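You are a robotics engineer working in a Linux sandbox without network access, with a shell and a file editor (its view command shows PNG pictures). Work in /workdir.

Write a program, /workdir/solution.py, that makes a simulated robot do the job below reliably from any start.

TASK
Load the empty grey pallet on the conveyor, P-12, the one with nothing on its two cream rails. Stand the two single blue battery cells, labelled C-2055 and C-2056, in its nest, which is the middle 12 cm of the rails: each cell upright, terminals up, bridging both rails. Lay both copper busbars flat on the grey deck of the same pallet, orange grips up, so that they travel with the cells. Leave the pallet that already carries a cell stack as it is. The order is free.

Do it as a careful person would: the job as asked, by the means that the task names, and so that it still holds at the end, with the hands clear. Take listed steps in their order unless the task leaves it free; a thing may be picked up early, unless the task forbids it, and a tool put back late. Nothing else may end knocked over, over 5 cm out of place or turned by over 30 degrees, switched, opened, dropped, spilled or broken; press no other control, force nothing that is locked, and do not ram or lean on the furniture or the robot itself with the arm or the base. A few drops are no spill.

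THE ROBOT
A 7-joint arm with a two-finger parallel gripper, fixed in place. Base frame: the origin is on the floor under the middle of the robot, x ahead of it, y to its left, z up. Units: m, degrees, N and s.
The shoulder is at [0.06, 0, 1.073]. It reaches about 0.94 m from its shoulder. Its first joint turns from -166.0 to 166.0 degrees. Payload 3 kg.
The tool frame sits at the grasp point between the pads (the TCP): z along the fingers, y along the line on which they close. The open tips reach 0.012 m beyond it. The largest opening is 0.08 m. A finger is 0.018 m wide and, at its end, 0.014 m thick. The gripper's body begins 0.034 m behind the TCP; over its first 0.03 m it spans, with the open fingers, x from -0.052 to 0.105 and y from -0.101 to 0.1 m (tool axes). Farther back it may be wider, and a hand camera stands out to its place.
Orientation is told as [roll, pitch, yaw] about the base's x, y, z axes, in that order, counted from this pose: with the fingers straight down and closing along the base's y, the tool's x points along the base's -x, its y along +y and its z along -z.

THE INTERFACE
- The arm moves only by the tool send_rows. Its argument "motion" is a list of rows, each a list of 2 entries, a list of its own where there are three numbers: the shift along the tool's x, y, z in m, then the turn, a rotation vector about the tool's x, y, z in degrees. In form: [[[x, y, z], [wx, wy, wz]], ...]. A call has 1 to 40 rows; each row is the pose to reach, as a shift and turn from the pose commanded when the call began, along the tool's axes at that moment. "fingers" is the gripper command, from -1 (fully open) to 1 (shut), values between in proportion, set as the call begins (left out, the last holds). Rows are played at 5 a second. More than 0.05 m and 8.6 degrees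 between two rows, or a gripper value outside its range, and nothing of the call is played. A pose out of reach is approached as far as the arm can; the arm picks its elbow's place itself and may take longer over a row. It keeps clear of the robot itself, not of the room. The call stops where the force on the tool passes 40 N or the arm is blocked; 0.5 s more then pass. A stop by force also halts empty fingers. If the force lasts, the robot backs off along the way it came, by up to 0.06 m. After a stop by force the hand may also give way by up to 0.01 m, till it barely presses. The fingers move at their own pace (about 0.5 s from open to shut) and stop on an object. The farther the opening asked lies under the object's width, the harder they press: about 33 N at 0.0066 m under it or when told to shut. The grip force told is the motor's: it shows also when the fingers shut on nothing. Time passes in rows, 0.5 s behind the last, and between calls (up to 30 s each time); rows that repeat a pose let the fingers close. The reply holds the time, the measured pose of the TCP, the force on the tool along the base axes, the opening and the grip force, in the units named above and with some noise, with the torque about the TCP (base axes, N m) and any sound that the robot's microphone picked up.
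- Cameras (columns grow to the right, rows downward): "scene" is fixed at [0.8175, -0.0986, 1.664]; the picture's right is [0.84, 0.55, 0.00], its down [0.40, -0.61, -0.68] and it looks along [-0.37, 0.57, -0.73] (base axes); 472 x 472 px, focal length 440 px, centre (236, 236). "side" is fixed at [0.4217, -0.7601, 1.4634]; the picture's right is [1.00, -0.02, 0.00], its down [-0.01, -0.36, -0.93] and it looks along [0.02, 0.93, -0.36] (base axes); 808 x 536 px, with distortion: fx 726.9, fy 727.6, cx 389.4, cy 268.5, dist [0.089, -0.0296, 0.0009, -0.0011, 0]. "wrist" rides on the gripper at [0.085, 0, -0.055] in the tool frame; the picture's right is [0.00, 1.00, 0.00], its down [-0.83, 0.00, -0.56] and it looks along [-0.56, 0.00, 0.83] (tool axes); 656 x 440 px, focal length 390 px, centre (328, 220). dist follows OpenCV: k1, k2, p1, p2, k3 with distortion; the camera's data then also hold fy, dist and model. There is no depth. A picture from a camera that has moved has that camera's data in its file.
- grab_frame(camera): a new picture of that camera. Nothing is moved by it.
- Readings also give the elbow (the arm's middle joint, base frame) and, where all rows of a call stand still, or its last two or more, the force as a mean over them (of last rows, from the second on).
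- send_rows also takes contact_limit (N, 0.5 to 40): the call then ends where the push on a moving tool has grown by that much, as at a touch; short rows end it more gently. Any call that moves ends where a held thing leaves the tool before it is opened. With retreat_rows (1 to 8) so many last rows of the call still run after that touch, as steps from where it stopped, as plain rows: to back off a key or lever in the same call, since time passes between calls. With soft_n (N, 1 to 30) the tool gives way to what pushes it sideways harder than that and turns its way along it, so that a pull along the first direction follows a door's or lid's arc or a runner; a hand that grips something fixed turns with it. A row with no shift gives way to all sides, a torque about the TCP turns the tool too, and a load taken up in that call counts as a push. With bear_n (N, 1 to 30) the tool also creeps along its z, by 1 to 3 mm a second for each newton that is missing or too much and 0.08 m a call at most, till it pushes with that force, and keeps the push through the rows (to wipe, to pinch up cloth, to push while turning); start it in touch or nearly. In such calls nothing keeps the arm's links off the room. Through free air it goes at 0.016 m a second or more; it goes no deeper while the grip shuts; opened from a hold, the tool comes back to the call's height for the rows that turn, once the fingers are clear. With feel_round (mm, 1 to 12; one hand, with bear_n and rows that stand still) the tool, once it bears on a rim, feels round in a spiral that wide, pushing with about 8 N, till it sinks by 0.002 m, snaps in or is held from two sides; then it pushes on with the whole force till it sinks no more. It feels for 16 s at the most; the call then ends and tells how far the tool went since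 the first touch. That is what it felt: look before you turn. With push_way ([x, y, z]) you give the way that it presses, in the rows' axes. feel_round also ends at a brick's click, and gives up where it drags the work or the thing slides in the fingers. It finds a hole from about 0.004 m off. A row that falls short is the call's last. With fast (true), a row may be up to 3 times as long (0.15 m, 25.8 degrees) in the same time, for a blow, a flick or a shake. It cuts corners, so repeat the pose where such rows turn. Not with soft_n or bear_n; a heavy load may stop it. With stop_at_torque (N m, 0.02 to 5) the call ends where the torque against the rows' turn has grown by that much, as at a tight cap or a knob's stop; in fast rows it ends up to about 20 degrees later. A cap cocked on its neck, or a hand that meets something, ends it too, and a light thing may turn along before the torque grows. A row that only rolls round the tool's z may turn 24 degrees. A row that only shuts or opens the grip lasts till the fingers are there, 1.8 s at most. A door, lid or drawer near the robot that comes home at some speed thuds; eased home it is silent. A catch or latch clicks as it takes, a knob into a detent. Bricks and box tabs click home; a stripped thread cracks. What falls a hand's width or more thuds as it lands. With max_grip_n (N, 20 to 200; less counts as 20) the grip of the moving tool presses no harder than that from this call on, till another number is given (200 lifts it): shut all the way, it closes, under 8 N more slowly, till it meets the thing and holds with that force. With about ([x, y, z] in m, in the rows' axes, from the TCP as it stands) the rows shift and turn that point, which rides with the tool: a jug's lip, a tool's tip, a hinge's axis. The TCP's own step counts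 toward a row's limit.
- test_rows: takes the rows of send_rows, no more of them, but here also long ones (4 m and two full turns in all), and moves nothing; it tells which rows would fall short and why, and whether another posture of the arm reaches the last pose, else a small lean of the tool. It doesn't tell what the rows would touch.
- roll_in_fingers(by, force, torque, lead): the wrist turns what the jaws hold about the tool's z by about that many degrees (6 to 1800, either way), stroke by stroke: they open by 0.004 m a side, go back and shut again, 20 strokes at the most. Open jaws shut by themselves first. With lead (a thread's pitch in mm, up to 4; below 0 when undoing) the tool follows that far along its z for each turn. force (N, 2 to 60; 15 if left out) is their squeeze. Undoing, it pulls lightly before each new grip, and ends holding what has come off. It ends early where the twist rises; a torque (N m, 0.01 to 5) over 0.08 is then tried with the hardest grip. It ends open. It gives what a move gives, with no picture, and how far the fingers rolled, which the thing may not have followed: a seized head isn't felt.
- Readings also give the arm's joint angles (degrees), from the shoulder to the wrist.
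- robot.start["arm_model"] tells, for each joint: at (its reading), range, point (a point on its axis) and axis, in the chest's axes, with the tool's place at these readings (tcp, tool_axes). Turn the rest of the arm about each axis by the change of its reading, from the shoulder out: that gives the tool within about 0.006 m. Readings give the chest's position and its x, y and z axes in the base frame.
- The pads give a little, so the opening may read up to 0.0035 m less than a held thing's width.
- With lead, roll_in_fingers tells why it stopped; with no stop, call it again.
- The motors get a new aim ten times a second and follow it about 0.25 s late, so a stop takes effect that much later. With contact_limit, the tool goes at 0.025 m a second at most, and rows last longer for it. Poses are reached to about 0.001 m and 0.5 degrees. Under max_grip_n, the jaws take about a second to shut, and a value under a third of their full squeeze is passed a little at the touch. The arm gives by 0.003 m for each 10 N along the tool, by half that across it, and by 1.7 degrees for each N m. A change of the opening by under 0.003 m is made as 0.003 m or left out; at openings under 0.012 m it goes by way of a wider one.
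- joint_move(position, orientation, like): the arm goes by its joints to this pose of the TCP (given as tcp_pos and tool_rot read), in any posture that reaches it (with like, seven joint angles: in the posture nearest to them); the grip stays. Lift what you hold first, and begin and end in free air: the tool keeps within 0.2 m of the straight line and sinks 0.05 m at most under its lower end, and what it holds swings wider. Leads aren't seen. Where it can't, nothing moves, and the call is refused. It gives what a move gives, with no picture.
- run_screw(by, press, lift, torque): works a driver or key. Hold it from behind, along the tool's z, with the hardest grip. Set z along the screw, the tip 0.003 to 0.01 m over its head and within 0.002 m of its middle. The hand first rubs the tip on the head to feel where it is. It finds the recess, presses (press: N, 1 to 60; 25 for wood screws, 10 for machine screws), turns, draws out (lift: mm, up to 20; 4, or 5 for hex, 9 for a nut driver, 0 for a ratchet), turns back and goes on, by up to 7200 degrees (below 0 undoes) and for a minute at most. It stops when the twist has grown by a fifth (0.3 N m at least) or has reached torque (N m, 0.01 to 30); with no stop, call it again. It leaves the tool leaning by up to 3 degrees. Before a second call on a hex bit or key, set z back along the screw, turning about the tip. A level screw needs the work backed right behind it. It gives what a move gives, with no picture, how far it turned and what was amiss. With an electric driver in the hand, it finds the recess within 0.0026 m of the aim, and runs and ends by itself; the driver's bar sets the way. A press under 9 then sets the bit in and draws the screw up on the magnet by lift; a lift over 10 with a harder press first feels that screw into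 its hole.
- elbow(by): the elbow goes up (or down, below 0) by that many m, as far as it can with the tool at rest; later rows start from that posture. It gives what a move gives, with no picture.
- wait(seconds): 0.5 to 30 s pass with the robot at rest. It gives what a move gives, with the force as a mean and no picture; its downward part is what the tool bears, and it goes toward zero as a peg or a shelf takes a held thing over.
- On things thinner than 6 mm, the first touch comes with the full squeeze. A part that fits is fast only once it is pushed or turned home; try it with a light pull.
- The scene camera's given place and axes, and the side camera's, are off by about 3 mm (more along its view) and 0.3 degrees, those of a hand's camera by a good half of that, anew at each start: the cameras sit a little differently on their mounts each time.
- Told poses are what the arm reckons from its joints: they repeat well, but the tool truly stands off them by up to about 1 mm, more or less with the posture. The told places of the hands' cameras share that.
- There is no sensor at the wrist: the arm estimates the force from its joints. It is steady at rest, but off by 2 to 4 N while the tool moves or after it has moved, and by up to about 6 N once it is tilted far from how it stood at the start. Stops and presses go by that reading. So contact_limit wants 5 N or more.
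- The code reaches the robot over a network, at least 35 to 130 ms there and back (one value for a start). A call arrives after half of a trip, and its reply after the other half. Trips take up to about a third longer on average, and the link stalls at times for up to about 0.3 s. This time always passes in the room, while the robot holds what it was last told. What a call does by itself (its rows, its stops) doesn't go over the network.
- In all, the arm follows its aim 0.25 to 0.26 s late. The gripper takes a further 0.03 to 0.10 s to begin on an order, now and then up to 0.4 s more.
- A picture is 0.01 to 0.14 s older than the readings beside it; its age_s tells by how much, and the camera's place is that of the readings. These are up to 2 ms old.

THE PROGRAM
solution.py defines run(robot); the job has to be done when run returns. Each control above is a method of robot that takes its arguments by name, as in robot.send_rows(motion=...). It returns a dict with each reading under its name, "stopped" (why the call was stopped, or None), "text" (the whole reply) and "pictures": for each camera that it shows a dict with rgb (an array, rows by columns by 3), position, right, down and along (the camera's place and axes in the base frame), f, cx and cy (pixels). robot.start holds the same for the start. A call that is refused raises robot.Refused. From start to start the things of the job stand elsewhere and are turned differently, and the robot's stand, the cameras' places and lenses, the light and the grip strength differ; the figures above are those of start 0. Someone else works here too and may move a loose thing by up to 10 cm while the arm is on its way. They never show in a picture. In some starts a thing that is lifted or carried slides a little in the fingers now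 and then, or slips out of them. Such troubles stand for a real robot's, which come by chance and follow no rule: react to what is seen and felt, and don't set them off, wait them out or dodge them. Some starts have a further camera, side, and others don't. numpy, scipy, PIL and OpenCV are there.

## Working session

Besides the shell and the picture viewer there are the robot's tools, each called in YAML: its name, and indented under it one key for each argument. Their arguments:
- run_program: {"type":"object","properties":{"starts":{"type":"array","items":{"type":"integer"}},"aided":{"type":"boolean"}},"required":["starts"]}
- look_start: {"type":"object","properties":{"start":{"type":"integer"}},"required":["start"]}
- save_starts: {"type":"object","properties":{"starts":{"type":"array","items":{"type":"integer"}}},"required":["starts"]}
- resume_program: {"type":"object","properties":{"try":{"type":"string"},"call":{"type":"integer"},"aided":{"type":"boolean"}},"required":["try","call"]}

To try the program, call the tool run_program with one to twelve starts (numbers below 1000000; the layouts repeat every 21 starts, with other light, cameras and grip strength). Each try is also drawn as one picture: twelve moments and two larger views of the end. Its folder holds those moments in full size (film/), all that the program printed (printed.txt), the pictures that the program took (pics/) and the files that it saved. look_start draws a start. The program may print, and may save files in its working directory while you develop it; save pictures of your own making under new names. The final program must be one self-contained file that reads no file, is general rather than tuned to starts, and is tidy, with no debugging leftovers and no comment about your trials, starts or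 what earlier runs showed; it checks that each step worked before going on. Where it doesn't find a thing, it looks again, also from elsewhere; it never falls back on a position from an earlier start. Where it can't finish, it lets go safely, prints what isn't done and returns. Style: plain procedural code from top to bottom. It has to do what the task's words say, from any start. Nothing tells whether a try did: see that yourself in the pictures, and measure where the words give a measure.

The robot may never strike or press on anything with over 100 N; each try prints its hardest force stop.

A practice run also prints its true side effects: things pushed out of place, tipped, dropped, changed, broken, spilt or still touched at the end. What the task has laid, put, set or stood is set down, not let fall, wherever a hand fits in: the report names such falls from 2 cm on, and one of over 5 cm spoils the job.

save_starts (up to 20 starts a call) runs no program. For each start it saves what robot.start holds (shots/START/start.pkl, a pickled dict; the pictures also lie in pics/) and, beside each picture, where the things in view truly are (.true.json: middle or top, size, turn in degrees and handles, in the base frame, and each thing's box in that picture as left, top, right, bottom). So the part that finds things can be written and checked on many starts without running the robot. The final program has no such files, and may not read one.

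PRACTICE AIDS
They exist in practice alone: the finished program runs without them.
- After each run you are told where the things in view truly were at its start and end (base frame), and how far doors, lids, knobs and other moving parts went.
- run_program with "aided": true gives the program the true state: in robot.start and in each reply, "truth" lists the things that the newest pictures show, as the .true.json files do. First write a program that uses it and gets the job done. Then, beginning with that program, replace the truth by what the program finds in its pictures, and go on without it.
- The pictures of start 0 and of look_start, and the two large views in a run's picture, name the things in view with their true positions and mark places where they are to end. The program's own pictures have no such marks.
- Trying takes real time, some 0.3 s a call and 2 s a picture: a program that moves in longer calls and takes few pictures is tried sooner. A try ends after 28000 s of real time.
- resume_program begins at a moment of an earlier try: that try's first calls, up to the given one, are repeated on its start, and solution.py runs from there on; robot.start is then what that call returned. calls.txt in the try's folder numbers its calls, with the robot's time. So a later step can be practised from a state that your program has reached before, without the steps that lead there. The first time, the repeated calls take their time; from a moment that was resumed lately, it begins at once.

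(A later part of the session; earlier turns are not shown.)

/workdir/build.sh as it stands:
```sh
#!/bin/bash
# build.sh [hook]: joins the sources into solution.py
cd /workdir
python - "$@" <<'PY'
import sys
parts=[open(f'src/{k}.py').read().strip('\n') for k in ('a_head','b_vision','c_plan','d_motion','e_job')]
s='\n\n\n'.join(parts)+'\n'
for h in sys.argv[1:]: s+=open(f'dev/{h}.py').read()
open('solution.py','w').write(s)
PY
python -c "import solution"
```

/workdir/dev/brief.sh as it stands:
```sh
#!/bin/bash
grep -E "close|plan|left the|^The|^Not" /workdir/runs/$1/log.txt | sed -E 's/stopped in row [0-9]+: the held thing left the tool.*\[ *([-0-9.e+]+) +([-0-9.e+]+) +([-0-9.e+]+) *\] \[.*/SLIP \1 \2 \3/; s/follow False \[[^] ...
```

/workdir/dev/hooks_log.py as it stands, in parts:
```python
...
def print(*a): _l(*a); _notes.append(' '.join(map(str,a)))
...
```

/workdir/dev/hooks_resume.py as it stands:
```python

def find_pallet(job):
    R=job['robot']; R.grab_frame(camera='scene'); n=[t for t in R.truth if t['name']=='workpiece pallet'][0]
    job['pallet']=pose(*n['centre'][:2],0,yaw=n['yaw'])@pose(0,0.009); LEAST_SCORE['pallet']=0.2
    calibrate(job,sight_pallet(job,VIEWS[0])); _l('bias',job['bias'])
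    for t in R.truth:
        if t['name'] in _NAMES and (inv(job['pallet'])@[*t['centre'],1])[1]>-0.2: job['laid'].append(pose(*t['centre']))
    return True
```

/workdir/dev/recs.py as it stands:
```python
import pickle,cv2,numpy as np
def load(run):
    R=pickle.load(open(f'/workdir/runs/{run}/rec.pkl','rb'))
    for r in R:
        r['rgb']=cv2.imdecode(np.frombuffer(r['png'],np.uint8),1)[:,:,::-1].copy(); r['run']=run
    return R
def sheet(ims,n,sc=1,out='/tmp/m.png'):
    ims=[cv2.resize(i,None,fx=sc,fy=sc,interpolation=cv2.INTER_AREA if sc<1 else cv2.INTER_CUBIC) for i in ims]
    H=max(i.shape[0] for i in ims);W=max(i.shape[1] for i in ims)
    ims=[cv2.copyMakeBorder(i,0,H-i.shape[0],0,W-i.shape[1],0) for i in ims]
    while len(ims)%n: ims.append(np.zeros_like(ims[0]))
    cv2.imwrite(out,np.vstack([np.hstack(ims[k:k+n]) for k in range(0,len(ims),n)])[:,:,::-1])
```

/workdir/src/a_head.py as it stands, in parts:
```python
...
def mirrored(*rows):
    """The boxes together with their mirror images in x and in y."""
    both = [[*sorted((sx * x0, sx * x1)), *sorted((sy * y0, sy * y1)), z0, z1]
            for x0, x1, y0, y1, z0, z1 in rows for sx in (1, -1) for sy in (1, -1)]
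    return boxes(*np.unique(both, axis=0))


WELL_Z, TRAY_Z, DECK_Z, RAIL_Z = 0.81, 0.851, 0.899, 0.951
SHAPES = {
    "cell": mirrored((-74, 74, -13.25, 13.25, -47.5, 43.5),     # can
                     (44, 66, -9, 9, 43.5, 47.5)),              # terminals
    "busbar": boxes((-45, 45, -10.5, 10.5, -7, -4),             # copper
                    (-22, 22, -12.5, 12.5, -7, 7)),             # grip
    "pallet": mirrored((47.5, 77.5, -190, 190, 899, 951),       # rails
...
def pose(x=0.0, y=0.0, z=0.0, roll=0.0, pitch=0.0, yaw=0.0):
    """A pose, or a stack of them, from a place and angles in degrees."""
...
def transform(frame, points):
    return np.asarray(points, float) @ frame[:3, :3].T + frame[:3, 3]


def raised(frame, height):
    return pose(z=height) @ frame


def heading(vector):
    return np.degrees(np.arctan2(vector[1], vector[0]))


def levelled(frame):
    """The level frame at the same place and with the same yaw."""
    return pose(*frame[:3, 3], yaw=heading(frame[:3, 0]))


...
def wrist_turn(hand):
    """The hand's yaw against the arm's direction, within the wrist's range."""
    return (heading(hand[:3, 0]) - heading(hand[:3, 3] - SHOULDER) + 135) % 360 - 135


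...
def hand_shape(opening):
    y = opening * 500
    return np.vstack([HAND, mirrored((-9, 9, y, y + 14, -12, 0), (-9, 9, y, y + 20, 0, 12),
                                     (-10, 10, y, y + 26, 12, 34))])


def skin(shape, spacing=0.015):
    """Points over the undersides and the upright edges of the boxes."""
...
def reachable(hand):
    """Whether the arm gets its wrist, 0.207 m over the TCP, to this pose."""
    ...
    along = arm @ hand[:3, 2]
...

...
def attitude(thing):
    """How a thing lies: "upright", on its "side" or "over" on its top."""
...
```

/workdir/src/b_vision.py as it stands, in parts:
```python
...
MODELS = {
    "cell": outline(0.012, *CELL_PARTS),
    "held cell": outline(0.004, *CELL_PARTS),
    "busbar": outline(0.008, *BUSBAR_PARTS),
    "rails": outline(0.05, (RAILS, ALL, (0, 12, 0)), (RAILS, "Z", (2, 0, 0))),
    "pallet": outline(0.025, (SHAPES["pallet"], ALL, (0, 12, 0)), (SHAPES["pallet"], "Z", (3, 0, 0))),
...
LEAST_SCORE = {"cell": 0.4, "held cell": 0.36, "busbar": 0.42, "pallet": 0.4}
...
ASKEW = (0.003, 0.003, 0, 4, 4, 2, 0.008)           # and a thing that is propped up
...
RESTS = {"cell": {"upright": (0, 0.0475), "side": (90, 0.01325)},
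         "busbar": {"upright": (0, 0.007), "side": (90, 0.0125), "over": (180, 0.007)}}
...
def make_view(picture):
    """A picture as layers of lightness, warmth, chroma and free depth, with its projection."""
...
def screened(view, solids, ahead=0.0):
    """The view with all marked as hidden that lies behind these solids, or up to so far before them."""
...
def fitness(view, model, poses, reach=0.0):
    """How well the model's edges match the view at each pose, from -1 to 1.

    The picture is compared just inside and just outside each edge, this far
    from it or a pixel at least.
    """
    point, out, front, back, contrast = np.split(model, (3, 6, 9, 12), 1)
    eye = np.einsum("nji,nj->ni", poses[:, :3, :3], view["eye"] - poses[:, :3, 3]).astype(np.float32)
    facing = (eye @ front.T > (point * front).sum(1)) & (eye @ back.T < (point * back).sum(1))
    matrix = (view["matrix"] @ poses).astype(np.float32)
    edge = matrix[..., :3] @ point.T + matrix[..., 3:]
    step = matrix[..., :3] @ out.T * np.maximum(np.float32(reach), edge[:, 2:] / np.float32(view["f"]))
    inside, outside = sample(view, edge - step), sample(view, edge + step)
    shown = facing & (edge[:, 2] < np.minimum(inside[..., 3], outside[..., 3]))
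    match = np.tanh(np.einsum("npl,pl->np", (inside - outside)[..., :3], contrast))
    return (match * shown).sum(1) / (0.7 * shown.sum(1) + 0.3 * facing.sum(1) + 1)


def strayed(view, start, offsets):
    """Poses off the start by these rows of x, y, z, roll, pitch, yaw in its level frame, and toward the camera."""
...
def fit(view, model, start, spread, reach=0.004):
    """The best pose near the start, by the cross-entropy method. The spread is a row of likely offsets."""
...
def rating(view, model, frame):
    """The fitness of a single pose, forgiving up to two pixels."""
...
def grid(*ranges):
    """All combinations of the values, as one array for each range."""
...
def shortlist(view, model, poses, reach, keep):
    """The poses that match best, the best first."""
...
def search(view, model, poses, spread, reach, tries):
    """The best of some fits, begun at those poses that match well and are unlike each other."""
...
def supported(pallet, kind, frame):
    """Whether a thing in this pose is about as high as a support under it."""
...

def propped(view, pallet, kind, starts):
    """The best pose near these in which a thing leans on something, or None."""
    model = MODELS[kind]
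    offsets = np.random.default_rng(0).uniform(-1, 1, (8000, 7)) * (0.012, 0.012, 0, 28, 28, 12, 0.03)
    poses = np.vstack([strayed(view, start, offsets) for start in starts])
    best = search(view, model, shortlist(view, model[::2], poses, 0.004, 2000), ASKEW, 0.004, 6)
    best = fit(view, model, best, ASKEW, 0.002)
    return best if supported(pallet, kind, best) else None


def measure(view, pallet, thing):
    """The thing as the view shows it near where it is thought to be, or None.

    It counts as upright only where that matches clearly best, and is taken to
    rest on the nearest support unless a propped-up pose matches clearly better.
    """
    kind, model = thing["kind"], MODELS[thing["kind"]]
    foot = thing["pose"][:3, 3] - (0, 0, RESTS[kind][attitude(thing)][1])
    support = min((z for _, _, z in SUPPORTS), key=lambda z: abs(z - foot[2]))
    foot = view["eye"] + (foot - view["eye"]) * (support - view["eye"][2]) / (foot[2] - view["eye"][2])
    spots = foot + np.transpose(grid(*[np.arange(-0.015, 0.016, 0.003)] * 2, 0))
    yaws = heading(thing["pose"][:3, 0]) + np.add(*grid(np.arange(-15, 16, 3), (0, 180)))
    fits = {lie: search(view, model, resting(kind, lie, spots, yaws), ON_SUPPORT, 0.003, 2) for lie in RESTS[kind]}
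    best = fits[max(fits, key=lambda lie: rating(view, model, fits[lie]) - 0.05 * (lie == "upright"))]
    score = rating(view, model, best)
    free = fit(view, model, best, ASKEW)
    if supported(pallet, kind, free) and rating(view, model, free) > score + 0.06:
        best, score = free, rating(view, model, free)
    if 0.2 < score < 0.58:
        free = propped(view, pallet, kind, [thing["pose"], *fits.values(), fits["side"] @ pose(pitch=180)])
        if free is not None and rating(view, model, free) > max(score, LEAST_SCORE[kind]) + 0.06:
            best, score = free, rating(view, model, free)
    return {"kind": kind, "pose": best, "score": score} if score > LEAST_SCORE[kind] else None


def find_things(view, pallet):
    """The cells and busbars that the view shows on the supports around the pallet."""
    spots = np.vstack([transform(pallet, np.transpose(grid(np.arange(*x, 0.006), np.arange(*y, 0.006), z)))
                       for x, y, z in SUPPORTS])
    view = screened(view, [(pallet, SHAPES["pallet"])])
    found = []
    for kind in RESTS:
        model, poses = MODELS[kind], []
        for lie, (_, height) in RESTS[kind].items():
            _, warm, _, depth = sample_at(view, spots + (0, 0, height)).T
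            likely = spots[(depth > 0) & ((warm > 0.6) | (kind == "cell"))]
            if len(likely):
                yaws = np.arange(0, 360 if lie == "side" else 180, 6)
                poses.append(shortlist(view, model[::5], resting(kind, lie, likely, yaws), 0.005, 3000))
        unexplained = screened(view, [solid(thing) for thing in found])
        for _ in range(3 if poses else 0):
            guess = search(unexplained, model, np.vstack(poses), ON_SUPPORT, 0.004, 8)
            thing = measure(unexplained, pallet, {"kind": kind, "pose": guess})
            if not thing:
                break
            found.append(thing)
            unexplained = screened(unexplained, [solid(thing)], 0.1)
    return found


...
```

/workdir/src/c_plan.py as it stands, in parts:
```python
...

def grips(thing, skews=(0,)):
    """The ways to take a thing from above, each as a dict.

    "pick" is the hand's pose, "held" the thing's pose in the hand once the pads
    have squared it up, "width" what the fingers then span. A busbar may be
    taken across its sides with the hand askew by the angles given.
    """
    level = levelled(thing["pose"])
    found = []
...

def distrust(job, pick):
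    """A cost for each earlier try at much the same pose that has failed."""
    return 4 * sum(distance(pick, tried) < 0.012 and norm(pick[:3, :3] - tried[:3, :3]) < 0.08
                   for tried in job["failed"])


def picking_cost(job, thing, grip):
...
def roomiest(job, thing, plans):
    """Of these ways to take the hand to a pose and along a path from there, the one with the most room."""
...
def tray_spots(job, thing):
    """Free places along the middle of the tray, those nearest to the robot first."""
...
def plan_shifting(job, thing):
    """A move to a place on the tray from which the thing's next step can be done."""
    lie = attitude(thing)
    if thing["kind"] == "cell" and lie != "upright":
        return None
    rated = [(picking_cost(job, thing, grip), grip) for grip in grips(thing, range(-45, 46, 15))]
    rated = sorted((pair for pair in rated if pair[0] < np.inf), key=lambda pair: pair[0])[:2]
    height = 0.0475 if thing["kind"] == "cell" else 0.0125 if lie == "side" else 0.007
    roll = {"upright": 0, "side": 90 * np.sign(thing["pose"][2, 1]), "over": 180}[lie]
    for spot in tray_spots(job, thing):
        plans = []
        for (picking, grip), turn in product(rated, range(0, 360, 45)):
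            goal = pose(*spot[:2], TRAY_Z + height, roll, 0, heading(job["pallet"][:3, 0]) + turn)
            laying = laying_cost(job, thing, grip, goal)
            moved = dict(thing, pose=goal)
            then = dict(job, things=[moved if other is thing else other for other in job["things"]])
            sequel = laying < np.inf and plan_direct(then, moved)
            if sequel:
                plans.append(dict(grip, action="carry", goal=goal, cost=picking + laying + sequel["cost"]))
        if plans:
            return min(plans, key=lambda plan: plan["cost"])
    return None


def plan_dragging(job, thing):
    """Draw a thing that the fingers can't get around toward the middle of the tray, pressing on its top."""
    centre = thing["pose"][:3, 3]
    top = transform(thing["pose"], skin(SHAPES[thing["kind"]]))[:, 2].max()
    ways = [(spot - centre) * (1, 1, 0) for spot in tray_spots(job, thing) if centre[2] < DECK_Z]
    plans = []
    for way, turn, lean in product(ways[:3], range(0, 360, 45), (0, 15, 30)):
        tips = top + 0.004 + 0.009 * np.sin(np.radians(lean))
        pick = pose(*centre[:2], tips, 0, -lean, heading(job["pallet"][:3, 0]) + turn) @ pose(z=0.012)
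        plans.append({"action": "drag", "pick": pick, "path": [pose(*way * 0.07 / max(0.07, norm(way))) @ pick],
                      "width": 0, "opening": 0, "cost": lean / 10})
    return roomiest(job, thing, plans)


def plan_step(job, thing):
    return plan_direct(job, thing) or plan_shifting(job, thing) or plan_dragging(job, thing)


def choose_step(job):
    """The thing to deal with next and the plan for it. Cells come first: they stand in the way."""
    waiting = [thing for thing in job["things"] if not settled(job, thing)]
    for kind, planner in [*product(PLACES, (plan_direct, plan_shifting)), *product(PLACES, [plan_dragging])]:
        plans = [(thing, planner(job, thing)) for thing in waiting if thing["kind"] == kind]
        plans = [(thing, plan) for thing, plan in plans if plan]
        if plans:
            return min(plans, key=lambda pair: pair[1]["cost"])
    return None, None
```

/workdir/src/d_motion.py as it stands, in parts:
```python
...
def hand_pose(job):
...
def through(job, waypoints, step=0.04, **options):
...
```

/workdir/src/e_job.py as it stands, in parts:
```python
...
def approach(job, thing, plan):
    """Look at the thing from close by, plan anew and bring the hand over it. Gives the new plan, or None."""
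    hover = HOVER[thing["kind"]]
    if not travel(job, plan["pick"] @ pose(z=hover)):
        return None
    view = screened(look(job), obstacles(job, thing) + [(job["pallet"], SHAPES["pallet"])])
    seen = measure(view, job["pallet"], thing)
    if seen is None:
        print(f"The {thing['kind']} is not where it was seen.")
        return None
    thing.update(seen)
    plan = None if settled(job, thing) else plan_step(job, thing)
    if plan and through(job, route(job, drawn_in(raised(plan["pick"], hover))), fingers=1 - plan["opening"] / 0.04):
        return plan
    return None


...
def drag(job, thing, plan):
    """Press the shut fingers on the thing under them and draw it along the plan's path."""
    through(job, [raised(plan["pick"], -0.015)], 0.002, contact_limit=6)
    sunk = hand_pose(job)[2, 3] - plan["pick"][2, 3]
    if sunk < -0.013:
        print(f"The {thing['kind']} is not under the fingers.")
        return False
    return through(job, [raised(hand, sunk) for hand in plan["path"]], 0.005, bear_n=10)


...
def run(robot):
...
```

```bash
cd /workdir && export OMP_NUM_THREADS=1; time python dev/zone.py src/b_vision.py zone '03[01]_*'
```

```text
time 4.0 false [('300', 18, 'b', 0.77, [-3, -289, 858]), ('300', 33, 'b', 0.8, [10, -304, 858]), ('302', 24, 'b', 0.67, [-20, -286, 858]), ('302', 39, 'b', 0.7, [-6, -302, 858]), ('305', 60, 'b', 0.54, [13, -130, 906]), ('307', 37, 'b', 0.6, [-25, -299, 884]), ('312', 6, 'c', 0.5, [-22, -294, 823]), ('312', 16, 'b', 0.42, [-36, -307, 817]), ('312', 17, 'c', 0.42, [37, -232, 854]), ('312', 17, 'c', 0.46, [-18, -254, 823]), ('312', 20, 'c', 0.45, [-8, -255, 864]), ('314', 10, 'b', 0.62, [10, -603, 864])]
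cell plain found 90 err>6: 1 terr>8: 0
busbar plain found 134 err>6: 8 terr>8: 8
300 b (19, -264, 827) 13 n 4 found 0 None
302 b (0, -265, 826) 156 n 4 found 0 None
303 b (11, -283, 830) 4 n 4 found 3 29: sc 0.82 err 25 terr 3
304 b (32, -289, 817) 180 n 4 found 2 45: sc 0.71 err 10 terr -12
306 b (44, -289, 817) 180 n 6 found 6 47: sc 0.72 err 22 terr -150
306 b (5, -273, 823) 8 n 4 found 2 62: sc 0.82 err 14 terr -2
307 b (-13, -220, 822) 144 n 12 found 0 None
307 b (31, -285, 822) 7 n 6 found 4 35: sc 0.76 err 11 terr -5
310 c (4, -143, 972) 82 n 4 found 1 14: sc 0.62 err 11 terr 2
311 c (-134, -324, 874) 93 n 5 found 4 14: sc 0.76 err 14 terr -3
312 c (-33, -329, 868) 65 n 6 found 3 18: sc 0.63 err 7 terr 23
312 c (-7, -251, 887) 27 n 6 found 2 19: sc 0.59 err 12 terr 2
313 c (5, -294, 859) 90 n 5 found 4 32: sc 0.70 err 7 terr 0
315 c (-14, -294, 855) 104 n 7 found 3 13: sc 0.81 err 29 terr 4
316 c (22, -328, 869) 90 n 2 found 2 16: sc 0.77 err 8 terr -2
316 c (31, -338, 869) 90 n 2 found 2 32: sc 0.64 err 9 terr 1
317 c (60, -322, 874) 90 n 7 found 7 13: sc 0.74 err 17 terr -1
good 27 of 45
real	6m0.640s
user	11m37.380s
sys	0m5.192s
```

```bash
cd /workdir && python - <<'E'
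def sub(f,a,b):
    s=open(f).read(); assert s.count(a)==1,(f,a,s.count(a)); open(f,'w').write(s.replace(a,b))
f='src/b_vision.py'
sub(f,'''    The picture is compared just inside and just outside each edge, this far
    from it or a pixel at least.
''','''    The picture is compared just inside and just outside each edge, this far
    from it or a pixel at least. A view that has a "partner" is judged with it.
''')
sub(f,'''    return (match * shown).sum(1) / (0.7 * shown.sum(1) + 0.3 * facing.sum(1) + 1)
''','''    scores = (match * shown).sum(1) / (0.7 * shown.sum(1) + 0.3 * facing.sum(1) + 1)
    return (scores + fitness(view["partner"], model, poses, reach)) / 2 if "partner" in view else scores
''')
s=open(f).read()
a=s.index('def propped('); b=s.index('def measure(view')
s=s[:a]+'''def propped(view, pallet, thing, aside, least):
    """The thing leaning on something, up to so far off the view's line of sight to it; None under the least score."""
    kind, model = thing["kind"], MODELS[thing["kind"]]
    random = np.random.default_rng(0)
    offsets = random.uniform(-1, 1, (12000, 7)) * (aside, aside, 0, 28, 28, 12, 0.05)
    starts = [levelled(thing["pose"]) @ pose(roll=roll) for roll in (0, 90, -90, 180)[:len(RESTS[kind]) + 1]]
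    poses = np.vstack([strayed(view, start, offsets) for start in starts])
    best = search(view, model, shortlist(view, model[::3], poses, 0.005, 2000), ASKEW, 0.004, 6)
    best = fit(view, model, best, ASKEW, 0.002)
    score = rating(view, model, best)
    return dict(thing, pose=best, score=score) if score > least and supported(pallet, kind, best) else None


'''+s[b:]
a=s.index('    if 0.2 < score < 0.58'); b=s.index('def find_things(')
s=s[:a]+'''    seen = {"kind": kind, "pose": best, "score": score, "view": view}
    if score > LEAST_SCORE[kind]:
        return seen
    return propped(view, pallet, seen, 0.012, LEAST_SCORE[kind] + 0.06) if score > 0.2 else None


def remeasure(view, pallet, thing):
    """The thing in a close view, or None. Where its height is in doubt, the view that it was found in settles it."""
    model = MODELS[thing["kind"]]
    seen = measure(view, pallet, thing)
    both = dict(thing["view"], partner=view)
    score = rating(both, model, seen["pose"]) if seen else 0
    if score < 0.6:
        other = propped(both, pallet, thing, 0.007, score + 0.05)
        least = max(LEAST_SCORE[thing["kind"]], seen["score"] - 0.07 if seen else 0)
        if other and rating(view, model, other["pose"]) > least:
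            return other
    return seen


'''+s[b:]
open(f,'w').write(s)
sub('src/e_job.py','seen = measure(view, job["pallet"], thing)','seen = remeasure(view, job["pallet"], thing)')
E
./build.sh; cat > dev/pairs.py <<'E'
import sys,glob,time,pickle,multiprocessing as mp
sys.path.insert(0,'/workdir/dev')
from recs import *
for k in ('src/a_head.py','src/b_vision.py'): exec(open(k).read())
NM={'battery cell':'cell','copper busbar':'busbar'}
def look(r):
    v=make_view(dict(r,position=np.array(r['position'])-r['hand'][:3,:3]@r['bias']))
    return screened(v,[(r['hand'],hand_shape(r['opening']))])
def tl(f): return np.degrees(np.arccos(np.clip(f['pose'][2,2],-1,1)))
def work(run):
    out=[];R=load(run);done=set()
    for k,r in enumerate(R):
        if r['tag']!='approach': continue
        L=inv(r['pallet']); TT=[t for t in r['truth'] if t['name'] in NM and norm(np.array(t['centre'][:2])-r['hand'][:2,3])<0.07]
        if not TT: continue
        t=min(TT,key=lambda t:norm(np.array(t['centre'][:2])-r['hand'][:2,3]))
        odd=-0.39<transform(L,t['centre'])[1]<-0.205 or 5<t['tilt']<85
        key=tuple(np.round(t['centre'],2))
        if odd!=(MODE=='zone') or key in done: continue
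        done.add(key); F=[]; j=k-1
        while R[j]['tag']=='survey':
            if any(x['name']==t['name'] and norm(np.array(x['centre'])-t['centre'])<0.1 for x in R[j]['truth']) and (odd or ((L@R[j]['hand'])[1,3]<-0.1)):
                F+=[f for f in find_things(look(R[j]),r['pallet']) if f['kind']==NM[t['name']] and norm(f['pose'][:3,3]-t['centre'])<0.06]
            j-=1
        s='%s:%d %s %s t%d'%(run[-3:],k,t['name'][0],(transform(L,t['centre'])*1000).round().astype(int).tolist(),t['tilt'])
        if not F: out.append((s+' not in survey',99,99)); continue
        f=max(F,key=lambda f:f['score']); s+=' survey %d/%d'%(1000*norm(f['pose'][:3,3]-t['centre']),tl(f))
        t0=time.time(); g=remeasure(screened(look(r),[(r['pallet'],SHAPES['pallet'])]),r['pallet'],f)
        if not g: out.append((s+' unseen',99,99)); continue
        e=(g['pose'][:3,3]-t['centre'])*1000
        out.append((s+' -> %s t%d sc %.2f %s %.1fs'%(e.round().astype(int).tolist(),tl(g),g['score'],'J' if g['view'] is f['view'] else '',time.time()-t0),norm(e),abs(tl(g)-t['tilt'])))
    return out
MODE=sys.argv[1]
if __name__=='__main__':
    runs=[p[5:] for g in sys.argv[2:] for p in sorted(glob.glob('runs/'+g))]
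    with mp.Pool(2) as p: R=sum(p.map(work,runs,1),[])
    for s,e,t in R:
        if MODE=='zone' or e>5 or t>5 or 'J' in s: print(s)
    print(len(R),'good',sum(e<5.5 and t<7 for s,e,t in R))
E
export OMP_NUM_THREADS=1; time python dev/pairs.py zone '03[01]_*'
```

```text
300:19 c [19, -264, 827] t13 survey 45/3 -> [2, -1, 0] t8 sc 0.74 J 1.6s
301:22 c [-2, -224, 906] t0 survey 2/1 -> [0, 2, 0] t0 sc 0.62  0.4s
302:16 c [74, -569, 859] t6 survey 3/1 -> [1, 2, -1] t0 sc 0.59  0.4s
302:25 c [0, -265, 826] t156 survey 43/1 -> [-1, 2, -2] t14 sc 0.52  1.3s
305:44 c [-1, -331, 817] t0 survey 59/1 -> [-30, 54, 0] t1 sc 0.67  0.4s
5 good 3
real	0m27.433s
user	0m49.039s
sys	0m0.650s
```

```bash
cd /workdir && python - <<'E'
def sub(f,a,b):
    s=open(f).read(); assert s.count(a)==1,(f,a,s.count(a)); open(f,'w').write(s.replace(a,b))
f='src/c_plan.py'
s=open(f).read()
a=s.index('def grips('); b=s.index('def distrust(')
s=s[:a]+'''def cell_grips(thing):
    """Grips across an upright cell, at several depths and with the hand leaning."""
    found = []
    for yaw, lean, roll, depth, (opening, tightness) in product(
            (0, 180), (4, 0, 8, 12, 15, 18), (0, 5, -5, 10, -10), (0.026, 0.022, 0.018),
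            ((0.044, 0), (0.037, 1), (0.033, 2.6))):
        grip = pose(z=0.0475 - depth, pitch=-lean, yaw=yaw)
        middle = transform(thing["pose"], grip[:3, 3])
        found.append({"pick": pose(*middle, roll, -lean, heading(thing["pose"][:3, 0]) + yaw),
                      "held": inv(grip), "width": 0.0265, "opening": opening,
                      "cost": abs(lean - 4) / 10 + abs(roll) / 2 + (0.026 - depth) * 400 + tightness})
    return found


def busbar_grips(thing, rough):
    """Grips across the sides or the ends of a busbar's grip. Rough ones may also be off its middle or askew."""
    level, lie = levelled(thing["pose"]), attitude(thing)
    lying = pose() if thing["pose"][2, 2] > np.cos(np.radians(6)) else inv(level) @ thing["pose"]
    ways = list(product((0, 180), [0.014 if lie == "side" else 0.025], (0, 0.01, -0.01, 0.02, -0.02)[:1 + 4 * rough],
                        [0], (0, 15, -15, 30, -30, 45, -45)[:1 + 6 * rough]))
    if lie != "over":               # the fingers pass beside copper that stands on edge
        ways += product((90, -90), [0.044], [0], [0.008 * lying[1, 2] * (lie == "side")], (0, 12, -12)[:1 + 2 * rough])
    found = []
    for (yaw, width, along, aside, skew), lean, spare in product(
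            ways, (0, -4, 4, -12, 12, -20, 20, -30, 27), (0.014, 0.008)[:1 + rough]):
        tips = pose(along, aside, along * lying[2, 0] - 0.0005 + 0.009 * abs(np.sin(np.radians(lean))))
        square, askew = (tips @ pose(pitch=-lean, yaw=yaw + turn) @ pose(z=0.012) for turn in (0, skew))
        span = (width + 0.018 * abs(np.sin(np.radians(skew)))) / np.cos(np.radians(skew))
        if not aside or abs(lean) < 15:
            found.append({"pick": level @ askew, "held": inv(square) @ lying, "width": width, "opening": span + spare,
                          "cost": abs(lean) / 10 + abs(skew) / 3 + 300 * (abs(along) + abs(aside) + 0.014 - spare)})
    return found


def grips(thing, rough=False):
    """The ways to take a thing from above, the cheapest first.

    "pick" is the hand's pose, "held" the thing's pose in the hand once the pads
    have squared it up, "width" what the fingers then span.
    """
    found = cell_grips(thing) if thing["kind"] == "cell" else busbar_grips(thing, rough)
    found = [dict(grip, cost=grip["cost"] + abs(wrist_turn(grip["pick"])) / 100)
             for grip in found if reachable(raised(grip["pick"], 0.035))]
    return sorted(found, key=lambda grip: grip["cost"])


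'''+s[b:]
a=s.index('    rated = [(picking_cost'); b=s.index('    height = 0.0475 if')
s=s[:a]+'''    rated = []
    for grip in grips(thing, rough=True):
        if len(rated) == 2 and grip["cost"] > rated[-1][0]:
            break
        rated = sorted(rated + [(picking_cost(job, thing, grip), grip)], key=lambda pair: pair[0])[:2]
    rated = [pair for pair in rated if pair[0] < np.inf]
'''+s[b:]
open(f,'w').write(s)
E
./build.sh; cat > dev/well_test.py <<'E'
import sys,time,collections
for k in ('a_head','c_plan','d_motion'): exec(open(f'src/{k}.py').read())
C=[(19,-264,827,59,0,-13),(-3,-312,817,5,180,0),(27,-280,817,97,180,0),(0,-265,826,76,180,-24),(16,-319,817,24,0,0),(17,-268,822,31,78,0),(-3,-275,818,94,180,-3),(18,-285,817,38,0,0),(-1,-331,817,1,0,0),(44,-289,817,93,180,0),(5,-273,823,76,0,-8),(31,-285,822,86,0,-7),(-6,-305,822,40,90,0),(-6,-305,822,40,-90,0),(32,-289,817,73,180,0)]
for P in (pose(0.707,0.287),pose(0.332,0.738,yaw=45)):
    out=[]
    for x,y,z,yaw,roll,pitch in C:
        t={'kind':'busbar','pose':P@pose(x/1e3,y/1e3,z/1e3,roll,pitch,yaw)}
        job={'pallet':P,'failed':[],'laid':[],'things':[t]+[{'kind':'cell','pose':P@pose(0,s,.9985)} for s in (.034,-.034)]}
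        t0=time.time(); p=plan_step(job,t)
        s='NONE' if not p else p['action'][0]+'%d/%d %s %s'%(p['width']*1000,p['opening']*1000,[round(a) for a in Rotation.from_matrix((inv(P)@p['pick'])[:3,:3]).as_euler('xyz',degrees=True)[1:]],((inv(P)@p['pick'])[:2,3]*1000).round())
        out.append('%d,%d,y%d r%d:%s %.0fs'%(x,y,yaw,roll,s,time.time()-t0))
    print(' | '.join(out))
E
OMP_NUM_THREADS=1 python dev/well_test.py
```

```text
19,-264,y59 r0:NONE 2s | -3,-312,y5 r180:NONE 2s | 27,-280,y97 r180:NONE 2s | 0,-265,y76 r180:d0/0 [0, 0] [   0. -265.] 2s | 16,-319,y24 r0:NONE 2s | 17,-268,y31 r78:NONE 2s | -3,-275,y94 r180:c25/44 [-4, 109] [  -1. -296.] 1s | 18,-285,y38 r0:NONE 2s | -1,-331,y1 r0:c44/57 [0, 91] [  -1. -331.] 0s | 44,-289,y93 r180:NONE 2s | 5,-273,y76 r0:c25/53 [-4, 106] [   0. -293.] 3s | 31,-285,y86 r0:NONE 2s | -6,-305,y40 r90:c14/40 [0, 70] [ -14. -311.] 1s | -6,-305,y40 r-90:c44/62 [-12, 118] [ -10. -301.] 1s | 32,-289,y73 r180:NONE 2s
19,-264,y59 r0:NONE 2s | -3,-312,y5 r180:NONE 2s | 27,-280,y97 r180:NONE 2s | 0,-265,y76 r180:d0/0 [0, 0] [   0. -265.] 2s | 16,-319,y24 r0:NONE 2s | 17,-268,y31 r78:NONE 1s | -3,-275,y94 r180:c25/44 [-4, 109] [  -1. -296.] 1s | 18,-285,y38 r0:NONE 2s | -1,-331,y1 r0:c44/57 [0, 91] [  -1. -331.] 0s | 44,-289,y93 r180:NONE 2s | 5,-273,y76 r0:c25/53 [-4, 106] [   0. -293.] 2s | 31,-285,y86 r0:NONE 2s | -6,-305,y40 r90:c14/40 [0, 70] [ -14. -311.] 1s | -6,-305,y40 r-90:c44/62 [-12, 118] [ -10. -301.] 1s | 32,-289,y73 r180:NONE 1s
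```

```bash
cd /workdir && python - <<'E'
import sys; sys.path.insert(0,'dev')
from recs import *
exec(open('src/a_head.py').read())
r=load('030_start300')[2]; print(r['opening'])
s=6; ys=np.arange(20,95,1/s); zs=np.arange(45,-20,-1/s); Y,Z=np.meshgrid(ys,zs); ims=[]
for x in (-0.009,):
  for sg in (1,-1):
    p=transform(r['hand'],np.dstack([np.full_like(Y,x),sg*Y/1000,Z/1000]).reshape(-1,3))-(np.array(r['position'])-r['hand'][:3,:3]@r['bias'])
    q=p@np.array([r['right'],r['down'],r['along']]).T
    im=cv2.remap((255*(r['rgb']/255)**0.7).astype('u1'),(q[:,0]/q[:,2]*r['f']+r['cx']-.5).reshape(Y.shape).astype('f4'),(q[:,1]/q[:,2]*r['f']+r['cy']-.5).reshape(Y.shape).astype('f4'),cv2.INTER_CUBIC)
    for y in range(0,41,5):
        for z in range(-15,41,5):
            cv2.circle(im,(int((y+20)*s),int((45-z)*s)),1,(255,255,0),-1)
            if y==0: cv2.putText(im,str(z),(90,int((45-z)*s)+4),0,.35,(0,255,0))
        cv2.putText(im,str(y),(int((y+20)*s)-4,385),0,.35,(0,255,0))
    ims.append(im)
sheet(ims,2)
E
```

```text
0.0801
```

View /tmp/m.png

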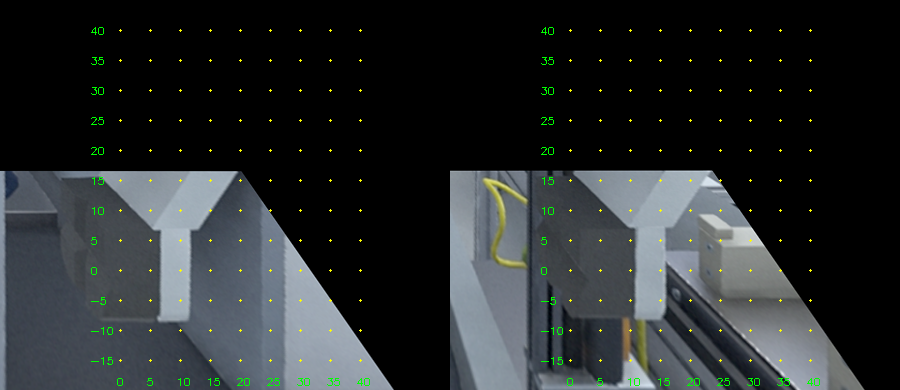

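```bash
cd /workdir && python - <<'E'
def sub(f,a,b):
    s=open(f).read(); assert s.count(a)==1,(f,a,s.count(a)); open(f,'w').write(s.replace(a,b))
f='src/c_plan.py'
s=open(f).read()
a=s.index('def plan_dragging('); b=s.index('def plan_step(')
s=s[:a]+'''def plan_dragging(job, thing):
    """Press on a thing that the fingers can't get around, and draw it toward where they can.

    On the tray that is a free place. In the well it is the middle, and a busbar
    is also turned there, since the hand fits in only with its jaws across the belts.
    """
    centre = thing["pose"][:3, 3]
    top = transform(thing["pose"], skin(SHAPES[thing["kind"]]))[:, 2].max()
    spots, turn = tray_spots(job, thing)[:3] if centre[2] < DECK_Z else [], 0
    if top < TRAY_Z:
        yaw = (heading((inv(job["pallet"]) @ thing["pose"])[:3, 0]) + 90) % 180 - 90
        by_ends = abs(yaw) < 50 and attitude(thing) != "over"
        spots = transform(job["pallet"], [(-0.012, -0.314, 0) if by_ends else (-0.002, -0.297, 0)])
        turn = np.clip(-yaw if by_ends else 90 * np.sign(yaw) - yaw, -40, 40)
        top = centre[2] + (0.0125 if attitude(thing) == "side" else 0.007)
    plans = []
    for spot, yaw, lean in product(spots, range(0, 360, 15), (0, 15, 30)):
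        way = (spot - centre) * (1, 1, 0)
        way *= 0.07 / max(0.07, norm(way))
        tips = centre * (1, 1, 0) + (0, 0, top + 0.004 + 0.009 * np.sin(np.radians(lean)))
        pick, end = (pose(*(tips + share * way), 0, -lean, heading(job["pallet"][:3, 0]) + yaw + share * turn)
                     @ pose(z=0.012) for share in (0, 1))
        plans.append({"action": "drag", "pick": pick, "path": [end], "width": 0, "opening": 0, "cost": lean / 10})
    return roomiest(job, thing, plans)


'''+s[b:]
open(f,'w').write(s)
sub('src/a_head.py','''mirrored((-9, 9, y, y + 14, -12, 0), (-9, 9, y, y + 20, 0, 12),
                                     (-10, 10, y, y + 26, 12, 34))])''','''mirrored((-9, 9, y, y + 14, -12, 5), (-9, 9, y, y + 20, 5, 13),
                                     (-10, 10, y, y + 26, 13, 34))])''')
E
./build.sh hooks_log hooks_resume; OMP_NUM_THREADS=1 python dev/well_test.py | head -1; for s in 300 301 302 303 304 305 306 307; do tail -1 runs/030_start$s/calls.txt; done | paste -s
```

```text
19,-264,y59 r0:NONE 2s | -3,-312,y5 r180:d0/0 [0, 60] [  -3. -312.] 2s | 27,-280,y97 r180:d0/0 [-15, 75] [  26. -283.] 2s | 0,-265,y76 r180:NONE 2s | 16,-319,y24 r0:d0/0 [0, 90] [  16. -319.] 2s | 17,-268,y31 r78:NONE 2s | -3,-275,y94 r180:c25/44 [-4, 109] [  -1. -296.] 1s | 18,-285,y38 r0:d0/0 [-15, 105] [  19. -288.] 2s | -1,-331,y1 r0:c44/57 [0, 91] [  -1. -331.] 0s | 44,-289,y93 r180:d0/0 [0, 90] [  44. -289.] 2s | 5,-273,y76 r0:c25/53 [-4, 106] [   0. -293.] 2s | 31,-285,y86 r0:d0/0 [0, 90] [  31. -285.] 2s | -6,-305,y40 r90:c14/40 [0, 70] [ -14. -311.] 1s | -6,-305,y40 r-90:c44/62 [-12, 118] [ -10. -301.] 1s | 32,-289,y73 r180:d0/0 [0, 90] [  32. -289.] 2s
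111 280.1 s grab_frame	163 419.9 s grab_frame	137 344.8 s grab_frame	164 443.8 s grab_frame	175 469.1 s grab_frame	253 627.1 s grab_frame	269 682.6 s grab_frame	221 615.4 s joint_move
```

resume_program:
  try: "030_start301"
  call: 160
  aided: true

```text
start 301: the program ran to its end; ended at 2234 s after 622 calls; force stops 0; side effects: busbar was dropped, not set down; copper busbar was let fall 13 cm into its place; picture: runs/032_start301/film.png
truly, at the start (base frame, m): copper busbar middle [0.712, 0.223, 0.86], turned -161.0 degrees; workpiece pallet middle [0.339, 0.732, 0.916], turned 45.0 degrees; copper busbar middle [0.879, 0.28, 0.859], turned -180.0 degrees; battery cell middle [0.684, 0.404, 0.898], turned 8.0 degrees; pallet P-12 nest top [0.332, 0.738, 0.951], turned 45.0 degrees; battery cell middle [0.731, 0.33, 0.898], turned 45.0 degrees
truly, at the end (base frame, m): copper busbar middle [0.45, 0.64, 0.906], turned -44.0 degrees; workpiece pallet middle [0.339, 0.732, 0.916], turned 45.0 degrees; copper busbar middle [0.537, 0.525, 0.817], turned -141.0 degrees; battery cell middle [0.356, 0.714, 0.998], turned 45.0 degrees; pallet P-12 nest top [0.332, 0.738, 0.951], turned 45.0 degrees; battery cell middle [0.308, 0.763, 0.998], turned 45.0 degrees
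Not done: 1 of 2 busbars lie on the deck.
```

```bash
cd /workdir && dev/brief.sh 032_start301; grep -E "bear_n" runs/032_start301/log.txt | cut -c1-200
```

```text
close busbar [-3, -309, 817] yaw -6 tilt 177 sc 0.51 err [0, 2, 0]/180 plan [0, -15, 120] 0 0 cost 3.5 drag 
close busbar [-8, -295, 817] yaw 172 tilt 177 sc 0.54 plan [0, -15, 120] 0 0 cost 4.0 drag 
close busbar [-10, -293, 817] yaw -7 tilt 177 sc 0.54 err [-1, 1, 0]/180 plan [0, -15, 120] 0 0 cost 4.4 drag 
close busbar [-11, -293, 817] yaw 173 tilt 177 sc 0.54 err [-1, 1, 0]/180 plan [0, -15, 120] 0 0 cost 4.4 drag 
close busbar [-9, -293, 817] yaw -7 tilt 177 sc 0.51 err [-1, 1, 0]/180 plan [0, -15, 120] 0 0 cost 4.4 drag 
close busbar [-9, -294, 817] yaw -7 tilt 177 sc 0.53 plan [0, -15, 120] 0 0 cost 4.3 drag 
close busbar [-9, -294, 817] yaw -6 tilt 177 sc 0.53 err [0, 1, 0]/180 plan [0, -15, 120] 0 0 cost 4.3 drag 
close busbar [-8, -294, 817] yaw -7 tilt 177 sc 0.52 err [0, 1, 0]/180 plan [0, -15, 120] 0 0 cost 4.2 drag 
close busbar [-9, -294, 817] yaw -8 tilt 177 sc 0.53 err [0, 2, 0]/180 plan [0, -15, 120] 0 0 cost 4.1 drag 
close busbar [-11, -294, 817] yaw -7 tilt 177 sc 0.54 plan [0, -15, 120] 0 0 cost 4.1 drag 
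close busbar [-10, -294, 817] yaw 172 tilt 177 sc 0.54 err [-1, 2, 0]/180 plan [0, -15, 120] 0 0 cost 4.2 drag 
close busbar [-10, -293, 817] yaw 173 tilt 178 sc 0.54 err [0, 2, 0]/180 plan [0, -15, 120] 0 0 cost 4.5 drag 
close busbar [-12, -293, 817] yaw 173 tilt 177 sc 0.53 err [0, 1, 0]/180 plan [0, -15, 120] 0 0 cost 4.4 drag 
close busbar [-9, -295, 817] yaw -8 tilt 177 sc 0.54 err [0, 2, 0]/180 plan [0, -15, 120] 0 0 cost 4.0 drag 
close busbar [-10, -294, 817] yaw -7 tilt 177 sc 0.53 err [0, 1, 0]/180 plan [0, -15, 120] 0 0 cost 4.3 drag 
close busbar [-11, -294, 817] yaw -6 tilt 177 sc 0.54 err [-1, 1, 0]/180 plan [0, -15, 120] 0 0 cost 4.3 drag 
close busbar [-10, -293, 817] yaw 172 tilt 177 sc 0.54 err [-1, 1, 0]/180 plan [0, -15, 120] 0 0 cost 4.4 drag 
close busbar [-12, -293, 817] yaw 175 tilt 178 sc 0.51 err [0, 1, 0]/180 plan [0, -15, 120] 0 0 cost 4.5 drag 
close busbar [-12, -293, 817] yaw -5 tilt 177 sc 0.52 err [-1, 2, 0]/180 plan [0, -15, 120] 0 0 cost 4.6 drag 
close busbar [-10, -293, 817] yaw 173 tilt 177 sc 0.53 plan [0, -15, 120] 0 0 cost 4.5 drag 
close busbar [-9, -293, 817] yaw 173 tilt 177 sc 0.54 err [0, 2, 0]/180 plan [0, -15, 120] 0 0 cost 4.5 drag 
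close busbar [-10, -293, 817] yaw 174 tilt 177 sc 0.54 err [0, 2, 0]/180 plan [0, -15, 120] 0 0 cost 4.5 drag 
close busbar [-11, -293, 817] yaw 174 tilt 177 sc 0.53 err [-1, 1, 0]/180 plan [0, -15, 120] 0 0 cost 4.4 drag 
close busbar [-11, -293, 817] yaw 173 tilt 177 sc 0.54 err [-1, 2, 0]/180 plan [0, -15, 120] 0 0 cost 4.5 drag 
close busbar [-10, -293, 817] yaw 173 tilt 177 sc 0.53 err [-1, 1, 0]/180 plan [0, -15, 120] 0 0 cost 4.4 drag 
close busbar [-9, -293, 817] yaw 173 tilt 178 sc 0.54 err [0, 2, 0]/180 plan [0, -15, 120] 0 0 cost 4.4 drag 
close busbar [-10, -293, 817] yaw -7 tilt 177 sc 0.53 plan [0, -15, 120] 0 0 cost 4.4 drag 
close busbar [-9, -293, 817] yaw -7 tilt 177 sc 0.54 err [0, 2, 0]/180 plan [0, -15, 120] 0 0 cost 4.4 drag 
close busbar [-10, -294, 817] yaw -6 tilt 177 sc 0.53 err [-1, 2, 0]/180 plan [0, -15, 120] 0 0 cost 4.3 drag 
close busbar [-9, -293, 817] yaw -6 tilt 177 sc 0.53 err [-1, 2, 0]/180 plan [0, -15, 120] 0 0 cost 4.5 drag 
close busbar [-11, -293, 817] yaw 173 tilt 177 sc 0.54 plan [0, -15, 120] 0 0 cost 4.4 drag 
close busbar [-12, -293, 817] yaw -6 tilt 177 sc 0.53 err [-1, 1, 0]/180 plan [0, -15, 120] 0 0 cost 4.5 drag 
close busbar [-11, -293, 817] yaw -6 tilt 177 sc 0.51 err [0, 1, 0]/180 plan [0, -15, 120] 0 0 cost 4.4 drag 
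close busbar [-12, -293, 817] yaw -6 tilt 177 sc 0.53 err [-1, 1, 0]/180 plan [0, -15, 120] 0 0 cost 4.4 drag 
close busbar [-11, -293, 817] yaw 173 tilt 178 sc 0.54 err [-1, 1, 0]/180 plan [0, -15, 120] 0 0 cost 4.4 drag 
close busbar [-12, -293, 817] yaw 174 tilt 178 sc 0.54 plan [0, -15, 120] 0 0 cost 4.5 drag 
close busbar [-10, -294, 817] yaw -7 tilt 177 sc 0.54 err [0, 1, 0]/180 plan [0, -15, 120] 0 0 cost 4.3 drag 
close busbar [-8, -294, 817] yaw 172 tilt 177 sc 0.54 err [0, 1, 0]/180 plan [0, -15, 120] 0 0 cost 4.3 drag 
close busbar [-9, -294, 817] yaw -7 tilt 177 sc 0.54 err [0, 2, 0]/180 plan [0, -15, 120] 0 0 cost 4.1 drag 
close busbar [-10, -294, 817] yaw 172 tilt 177 sc 0.53 plan [0, -15, 120] 0 0 cost 4.1 drag Not done: 1 of 2 busbars lie on the deck.
```

```bash
cd /workdir && python - <<'E'
def sub(f,a,b):
    s=open(f).read(); assert s.count(a)==1,(f,a,s.count(a)); open(f,'w').write(s.replace(a,b))
f='src/c_plan.py'
s=open(f).read()
a=s.index('def plan_dragging('); b=s.index('def plan_step(')
s=s[:a]+'''def plan_dragging(job, thing):
    """Press on a thing that the fingers can't get around, and draw it toward where they can.

    On the tray that is a free place, in the well its middle. The hand fits into
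    the well only with its jaws across the belts, so a busbar that lies that way
    is also turned: square if it can be taken by its ends, else lengthwise.
    """
    centre, lie = thing["pose"][:3, 3], attitude(thing)
    top = centre[2] + RESTS[thing["kind"]][lie][1]
    spots = tray_spots(job, thing)[:3] if centre[2] < DECK_Z else []
    yaws, turn, opening = range(0, 360, 15), 0, 0
    if top < TRAY_Z:
        spots = transform(job["pallet"], [(-0.002, -0.298, 0)])
        yaw = (heading((inv(job["pallet"]) @ thing["pose"])[:3, 0]) + 90) % 180 - 90
        if abs(yaw) < 50:
            turn = -yaw if lie != "over" else 40 if yaw > -25 else -40
            spots = transform(job["pallet"], [(-0.005, -0.305 if lie == "over" else -0.314, 0)])
            yaws, opening = yaw + np.add(*grid((90, 270), (-25, -12, 0, 12, 25))), 0.02
    plans = []
    for spot, yaw, lean in product(spots, yaws, (0, 15, 30)):
        way = (spot - centre) * (1, 1, 0)
        way *= 0.07 / max(0.07, norm(way))
        tips = centre * (1, 1, 0) + (0, 0, top + 0.004 + 0.009 * np.sin(np.radians(lean)))
        pick, end = (pose(*(tips + share * way), 0, -lean, heading(job["pallet"][:3, 0]) + yaw + share * turn)
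                     @ pose(z=0.012) for share in (0, 1))
        plans.append({"action": "drag", "pick": pick, "path": [end], "width": 0, "opening": opening,
                      "cost": lean / 10})
    return roomiest(job, thing, plans)


'''+s[b:]
open(f,'w').write(s)
sub('src/e_job.py','''    """Press the shut fingers on the thing under them and draw it along the plan's path."""
    through(job, [raised(plan["pick"], -0.015)], 0.002, contact_limit=6)
    sunk = hand_pose(job)[2, 3] - plan["pick"][2, 3]
    if sunk < -0.013:
        print(f"The {thing['kind']} is not under the fingers.")
        return False
    return through(job, [raised(hand, sunk) for hand in plan["path"]], 0.005, bear_n=10)
''','''    """Press the fingertips on the thing under them and draw it along the plan's path.

    Nothing tells the hand whether the thing has followed, so this counts as a setback.
    """
    through(job, [raised(plan["pick"], -0.015)], 0.002, contact_limit=6)
    sunk = hand_pose(job)[2, 3] - plan["pick"][2, 3]
    if sunk > -0.013:
        through(job, [raised(hand, sunk) for hand in plan["path"]], 0.003, bear_n=10)
    job["failed"].append(plan["pick"])
    return False
''')
E
cat >> dev/hooks_resume.py <<'E'
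MOST_SETBACKS=5
E
sed -i 's/| cut -c1-215$/| cut -c1-190 | head -${2:-14}/' dev/brief.sh
./build.sh hooks_log hooks_resume; OMP_NUM_THREADS=1 python dev/well_test.py | head -1
```

```text
Traceback (most recent call last):
  File "/workdir/dev/well_test.py", line 9, in <module>
    t0=time.time(); p=plan_step(job,t)
                      ~~~~~~~~~^^^^^^^
  File "<string>", line 237, in plan_step
  File "<string>", line 214, in plan_dragging
NameError: name 'RESTS' is not defined
```

resume_program:
  try: "030_start301"
  call: 160
  aided: true

```text
start 301: the program ran to its end; ended at 699 s after 111 calls; force stops 0; side effects: none; picture: runs/033_start301/film.png
truly, at the start (base frame, m): copper busbar middle [0.712, 0.223, 0.86], turned -161.0 degrees; workpiece pallet middle [0.339, 0.732, 0.916], turned 45.0 degrees; copper busbar middle [0.879, 0.28, 0.859], turned -180.0 degrees; battery cell middle [0.684, 0.404, 0.898], turned 8.0 degrees; pallet P-12 nest top [0.332, 0.738, 0.951], turned 45.0 degrees; battery cell middle [0.731, 0.33, 0.898], turned 45.0 degrees
truly, at the end (base frame, m): copper busbar middle [0.45, 0.64, 0.906], turned -44.0 degrees; workpiece pallet middle [0.339, 0.732, 0.916], turned 45.0 degrees; copper busbar middle [0.431, 0.617, 0.906], turned -45.0 degrees; battery cell middle [0.356, 0.714, 0.998], turned 45.0 degrees; pallet P-12 nest top [0.332, 0.738, 0.951], turned 45.0 degrees; battery cell middle [0.308, 0.763, 0.998], turned 45.0 degrees
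```

resume_program:
  try: "030_start306"
  call: 269
  aided: true

```text
start 306: the program ran to its end; ended at 863 s after 49 calls; force stops 0; side effects: busbar was dropped, not set down; busbar was dropped, not set down; copper busbar was let fall 11 cm into its place; copper busbar was let fall 11 cm into its place; picture: runs/034_start306/film.png
truly, at the start (base frame, m): copper busbar middle [0.765, 0.024, 0.858], turned -82.0 degrees; workpiece pallet middle [0.339, 0.52, 0.916], turned 45.0 degrees; copper busbar middle [0.874, 0.066, 0.859], turned 168.0 degrees; battery cell middle [0.635, 0.154, 0.9], turned 39.0 degrees; pallet P-12 nest top [0.332, 0.526, 0.951], turned 45.0 degrees; battery cell middle [0.733, 0.14, 0.9], turned 27.0 degrees
truly, at the end (base frame, m): copper busbar middle [0.571, 0.354, 0.817], turned -47.0 degrees; workpiece pallet middle [0.339, 0.52, 0.916], turned 45.0 degrees; copper busbar middle [0.528, 0.336, 0.823], turned 121.0 degrees; battery cell middle [0.357, 0.503, 0.998], turned 45.0 degrees; pallet P-12 nest top [0.332, 0.526, 0.951], turned 45.0 degrees; battery cell middle [0.309, 0.551, 0.998], turned 45.0 degrees
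Not done: 0 of 2 busbars lie on the deck.
```

resume_program:
  try: "030_start305"
  call: 253
  aided: true

```text
start 305: the program ran to its end; ended at 797 s after 50 calls; force stops 0; side effects: busbar was dropped, not set down; copper busbar was let fall 12 cm into its place; picture: runs/035_start305/film.png
truly, at the start (base frame, m): copper busbar middle [0.733, 0.155, 0.858], turned 136.0 degrees; workpiece pallet middle [0.303, 0.696, 0.916], turned 45.0 degrees; copper busbar middle [0.789, 0.259, 0.858], turned -13.0 degrees; battery cell middle [0.648, 0.353, 0.898], turned -145.0 degrees; pallet P-12 nest top [0.297, 0.703, 0.951], turned 45.0 degrees; battery cell middle [0.702, 0.295, 0.898], turned -137.0 degrees
truly, at the end (base frame, m): copper busbar middle [0.504, 0.521, 0.817], turned 71.0 degrees; workpiece pallet middle [0.303, 0.696, 0.916], turned 45.0 degrees; copper busbar middle [0.383, 0.642, 0.906], turned -47.0 degrees; battery cell middle [0.321, 0.679, 0.998], turned -135.0 degrees; pallet P-12 nest top [0.297, 0.703, 0.951], turned 45.0 degrees; battery cell middle [0.272, 0.726, 0.998], turned -135.0 degrees; cell stack middle [0.889, 0.477, 0.985], turned 45.0 degrees
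Not done: 1 of 2 busbars lie on the deck.
```

```bash
cd /workdir && for r in 033_start301 034_start306 035_start305; do dev/brief.sh $r; done
```

```text
close busbar [-1, -310, 817] yaw 174 tilt 178 sc 0.50 err [2, 1, 0]/180 plan [0, 0, 72] 0 0.02 cost 1.8 drag 
close busbar [-5, -305, 817] yaw 34 tilt 177 sc 0.58 err [1, 2, 0]/180 plan [0, 0, 79] 0.025 0.067 cost 21.3 [ -25. -490.] 
close busbar [-21, -490, 857] yaw 0 tilt 177 sc 0.60 err [1, 1, -1]/180 plan [0, 0, 0] 0.025 0.039 cost 4.7 [ -25. -490.] 
close busbar [-24, -489, 858] yaw 1 tilt 177 sc 0.43 err [0, 2, 0]/180 plan [0, -15, -89] 0.044 0.054 cost 2.6 pivot 
close busbar [-23, -509, 863] yaw -178 tilt 91 sc 0.51 err [-1, 2, 0]/90 plan [0, -15, -89] 0.044 0.054 cost 2.6 pivot 
close busbar [-22, -525, 858] yaw 1 tilt 0 sc 0.66 err [0, 2, 0]/0 plan [0, 4, -89] 0.044 0.058 cost 5.3 [ -19. -154.]
Not done: 0 of 2 busbars lie on the deck.
Not done: 1 of 2 busbars lie on the deck.
```

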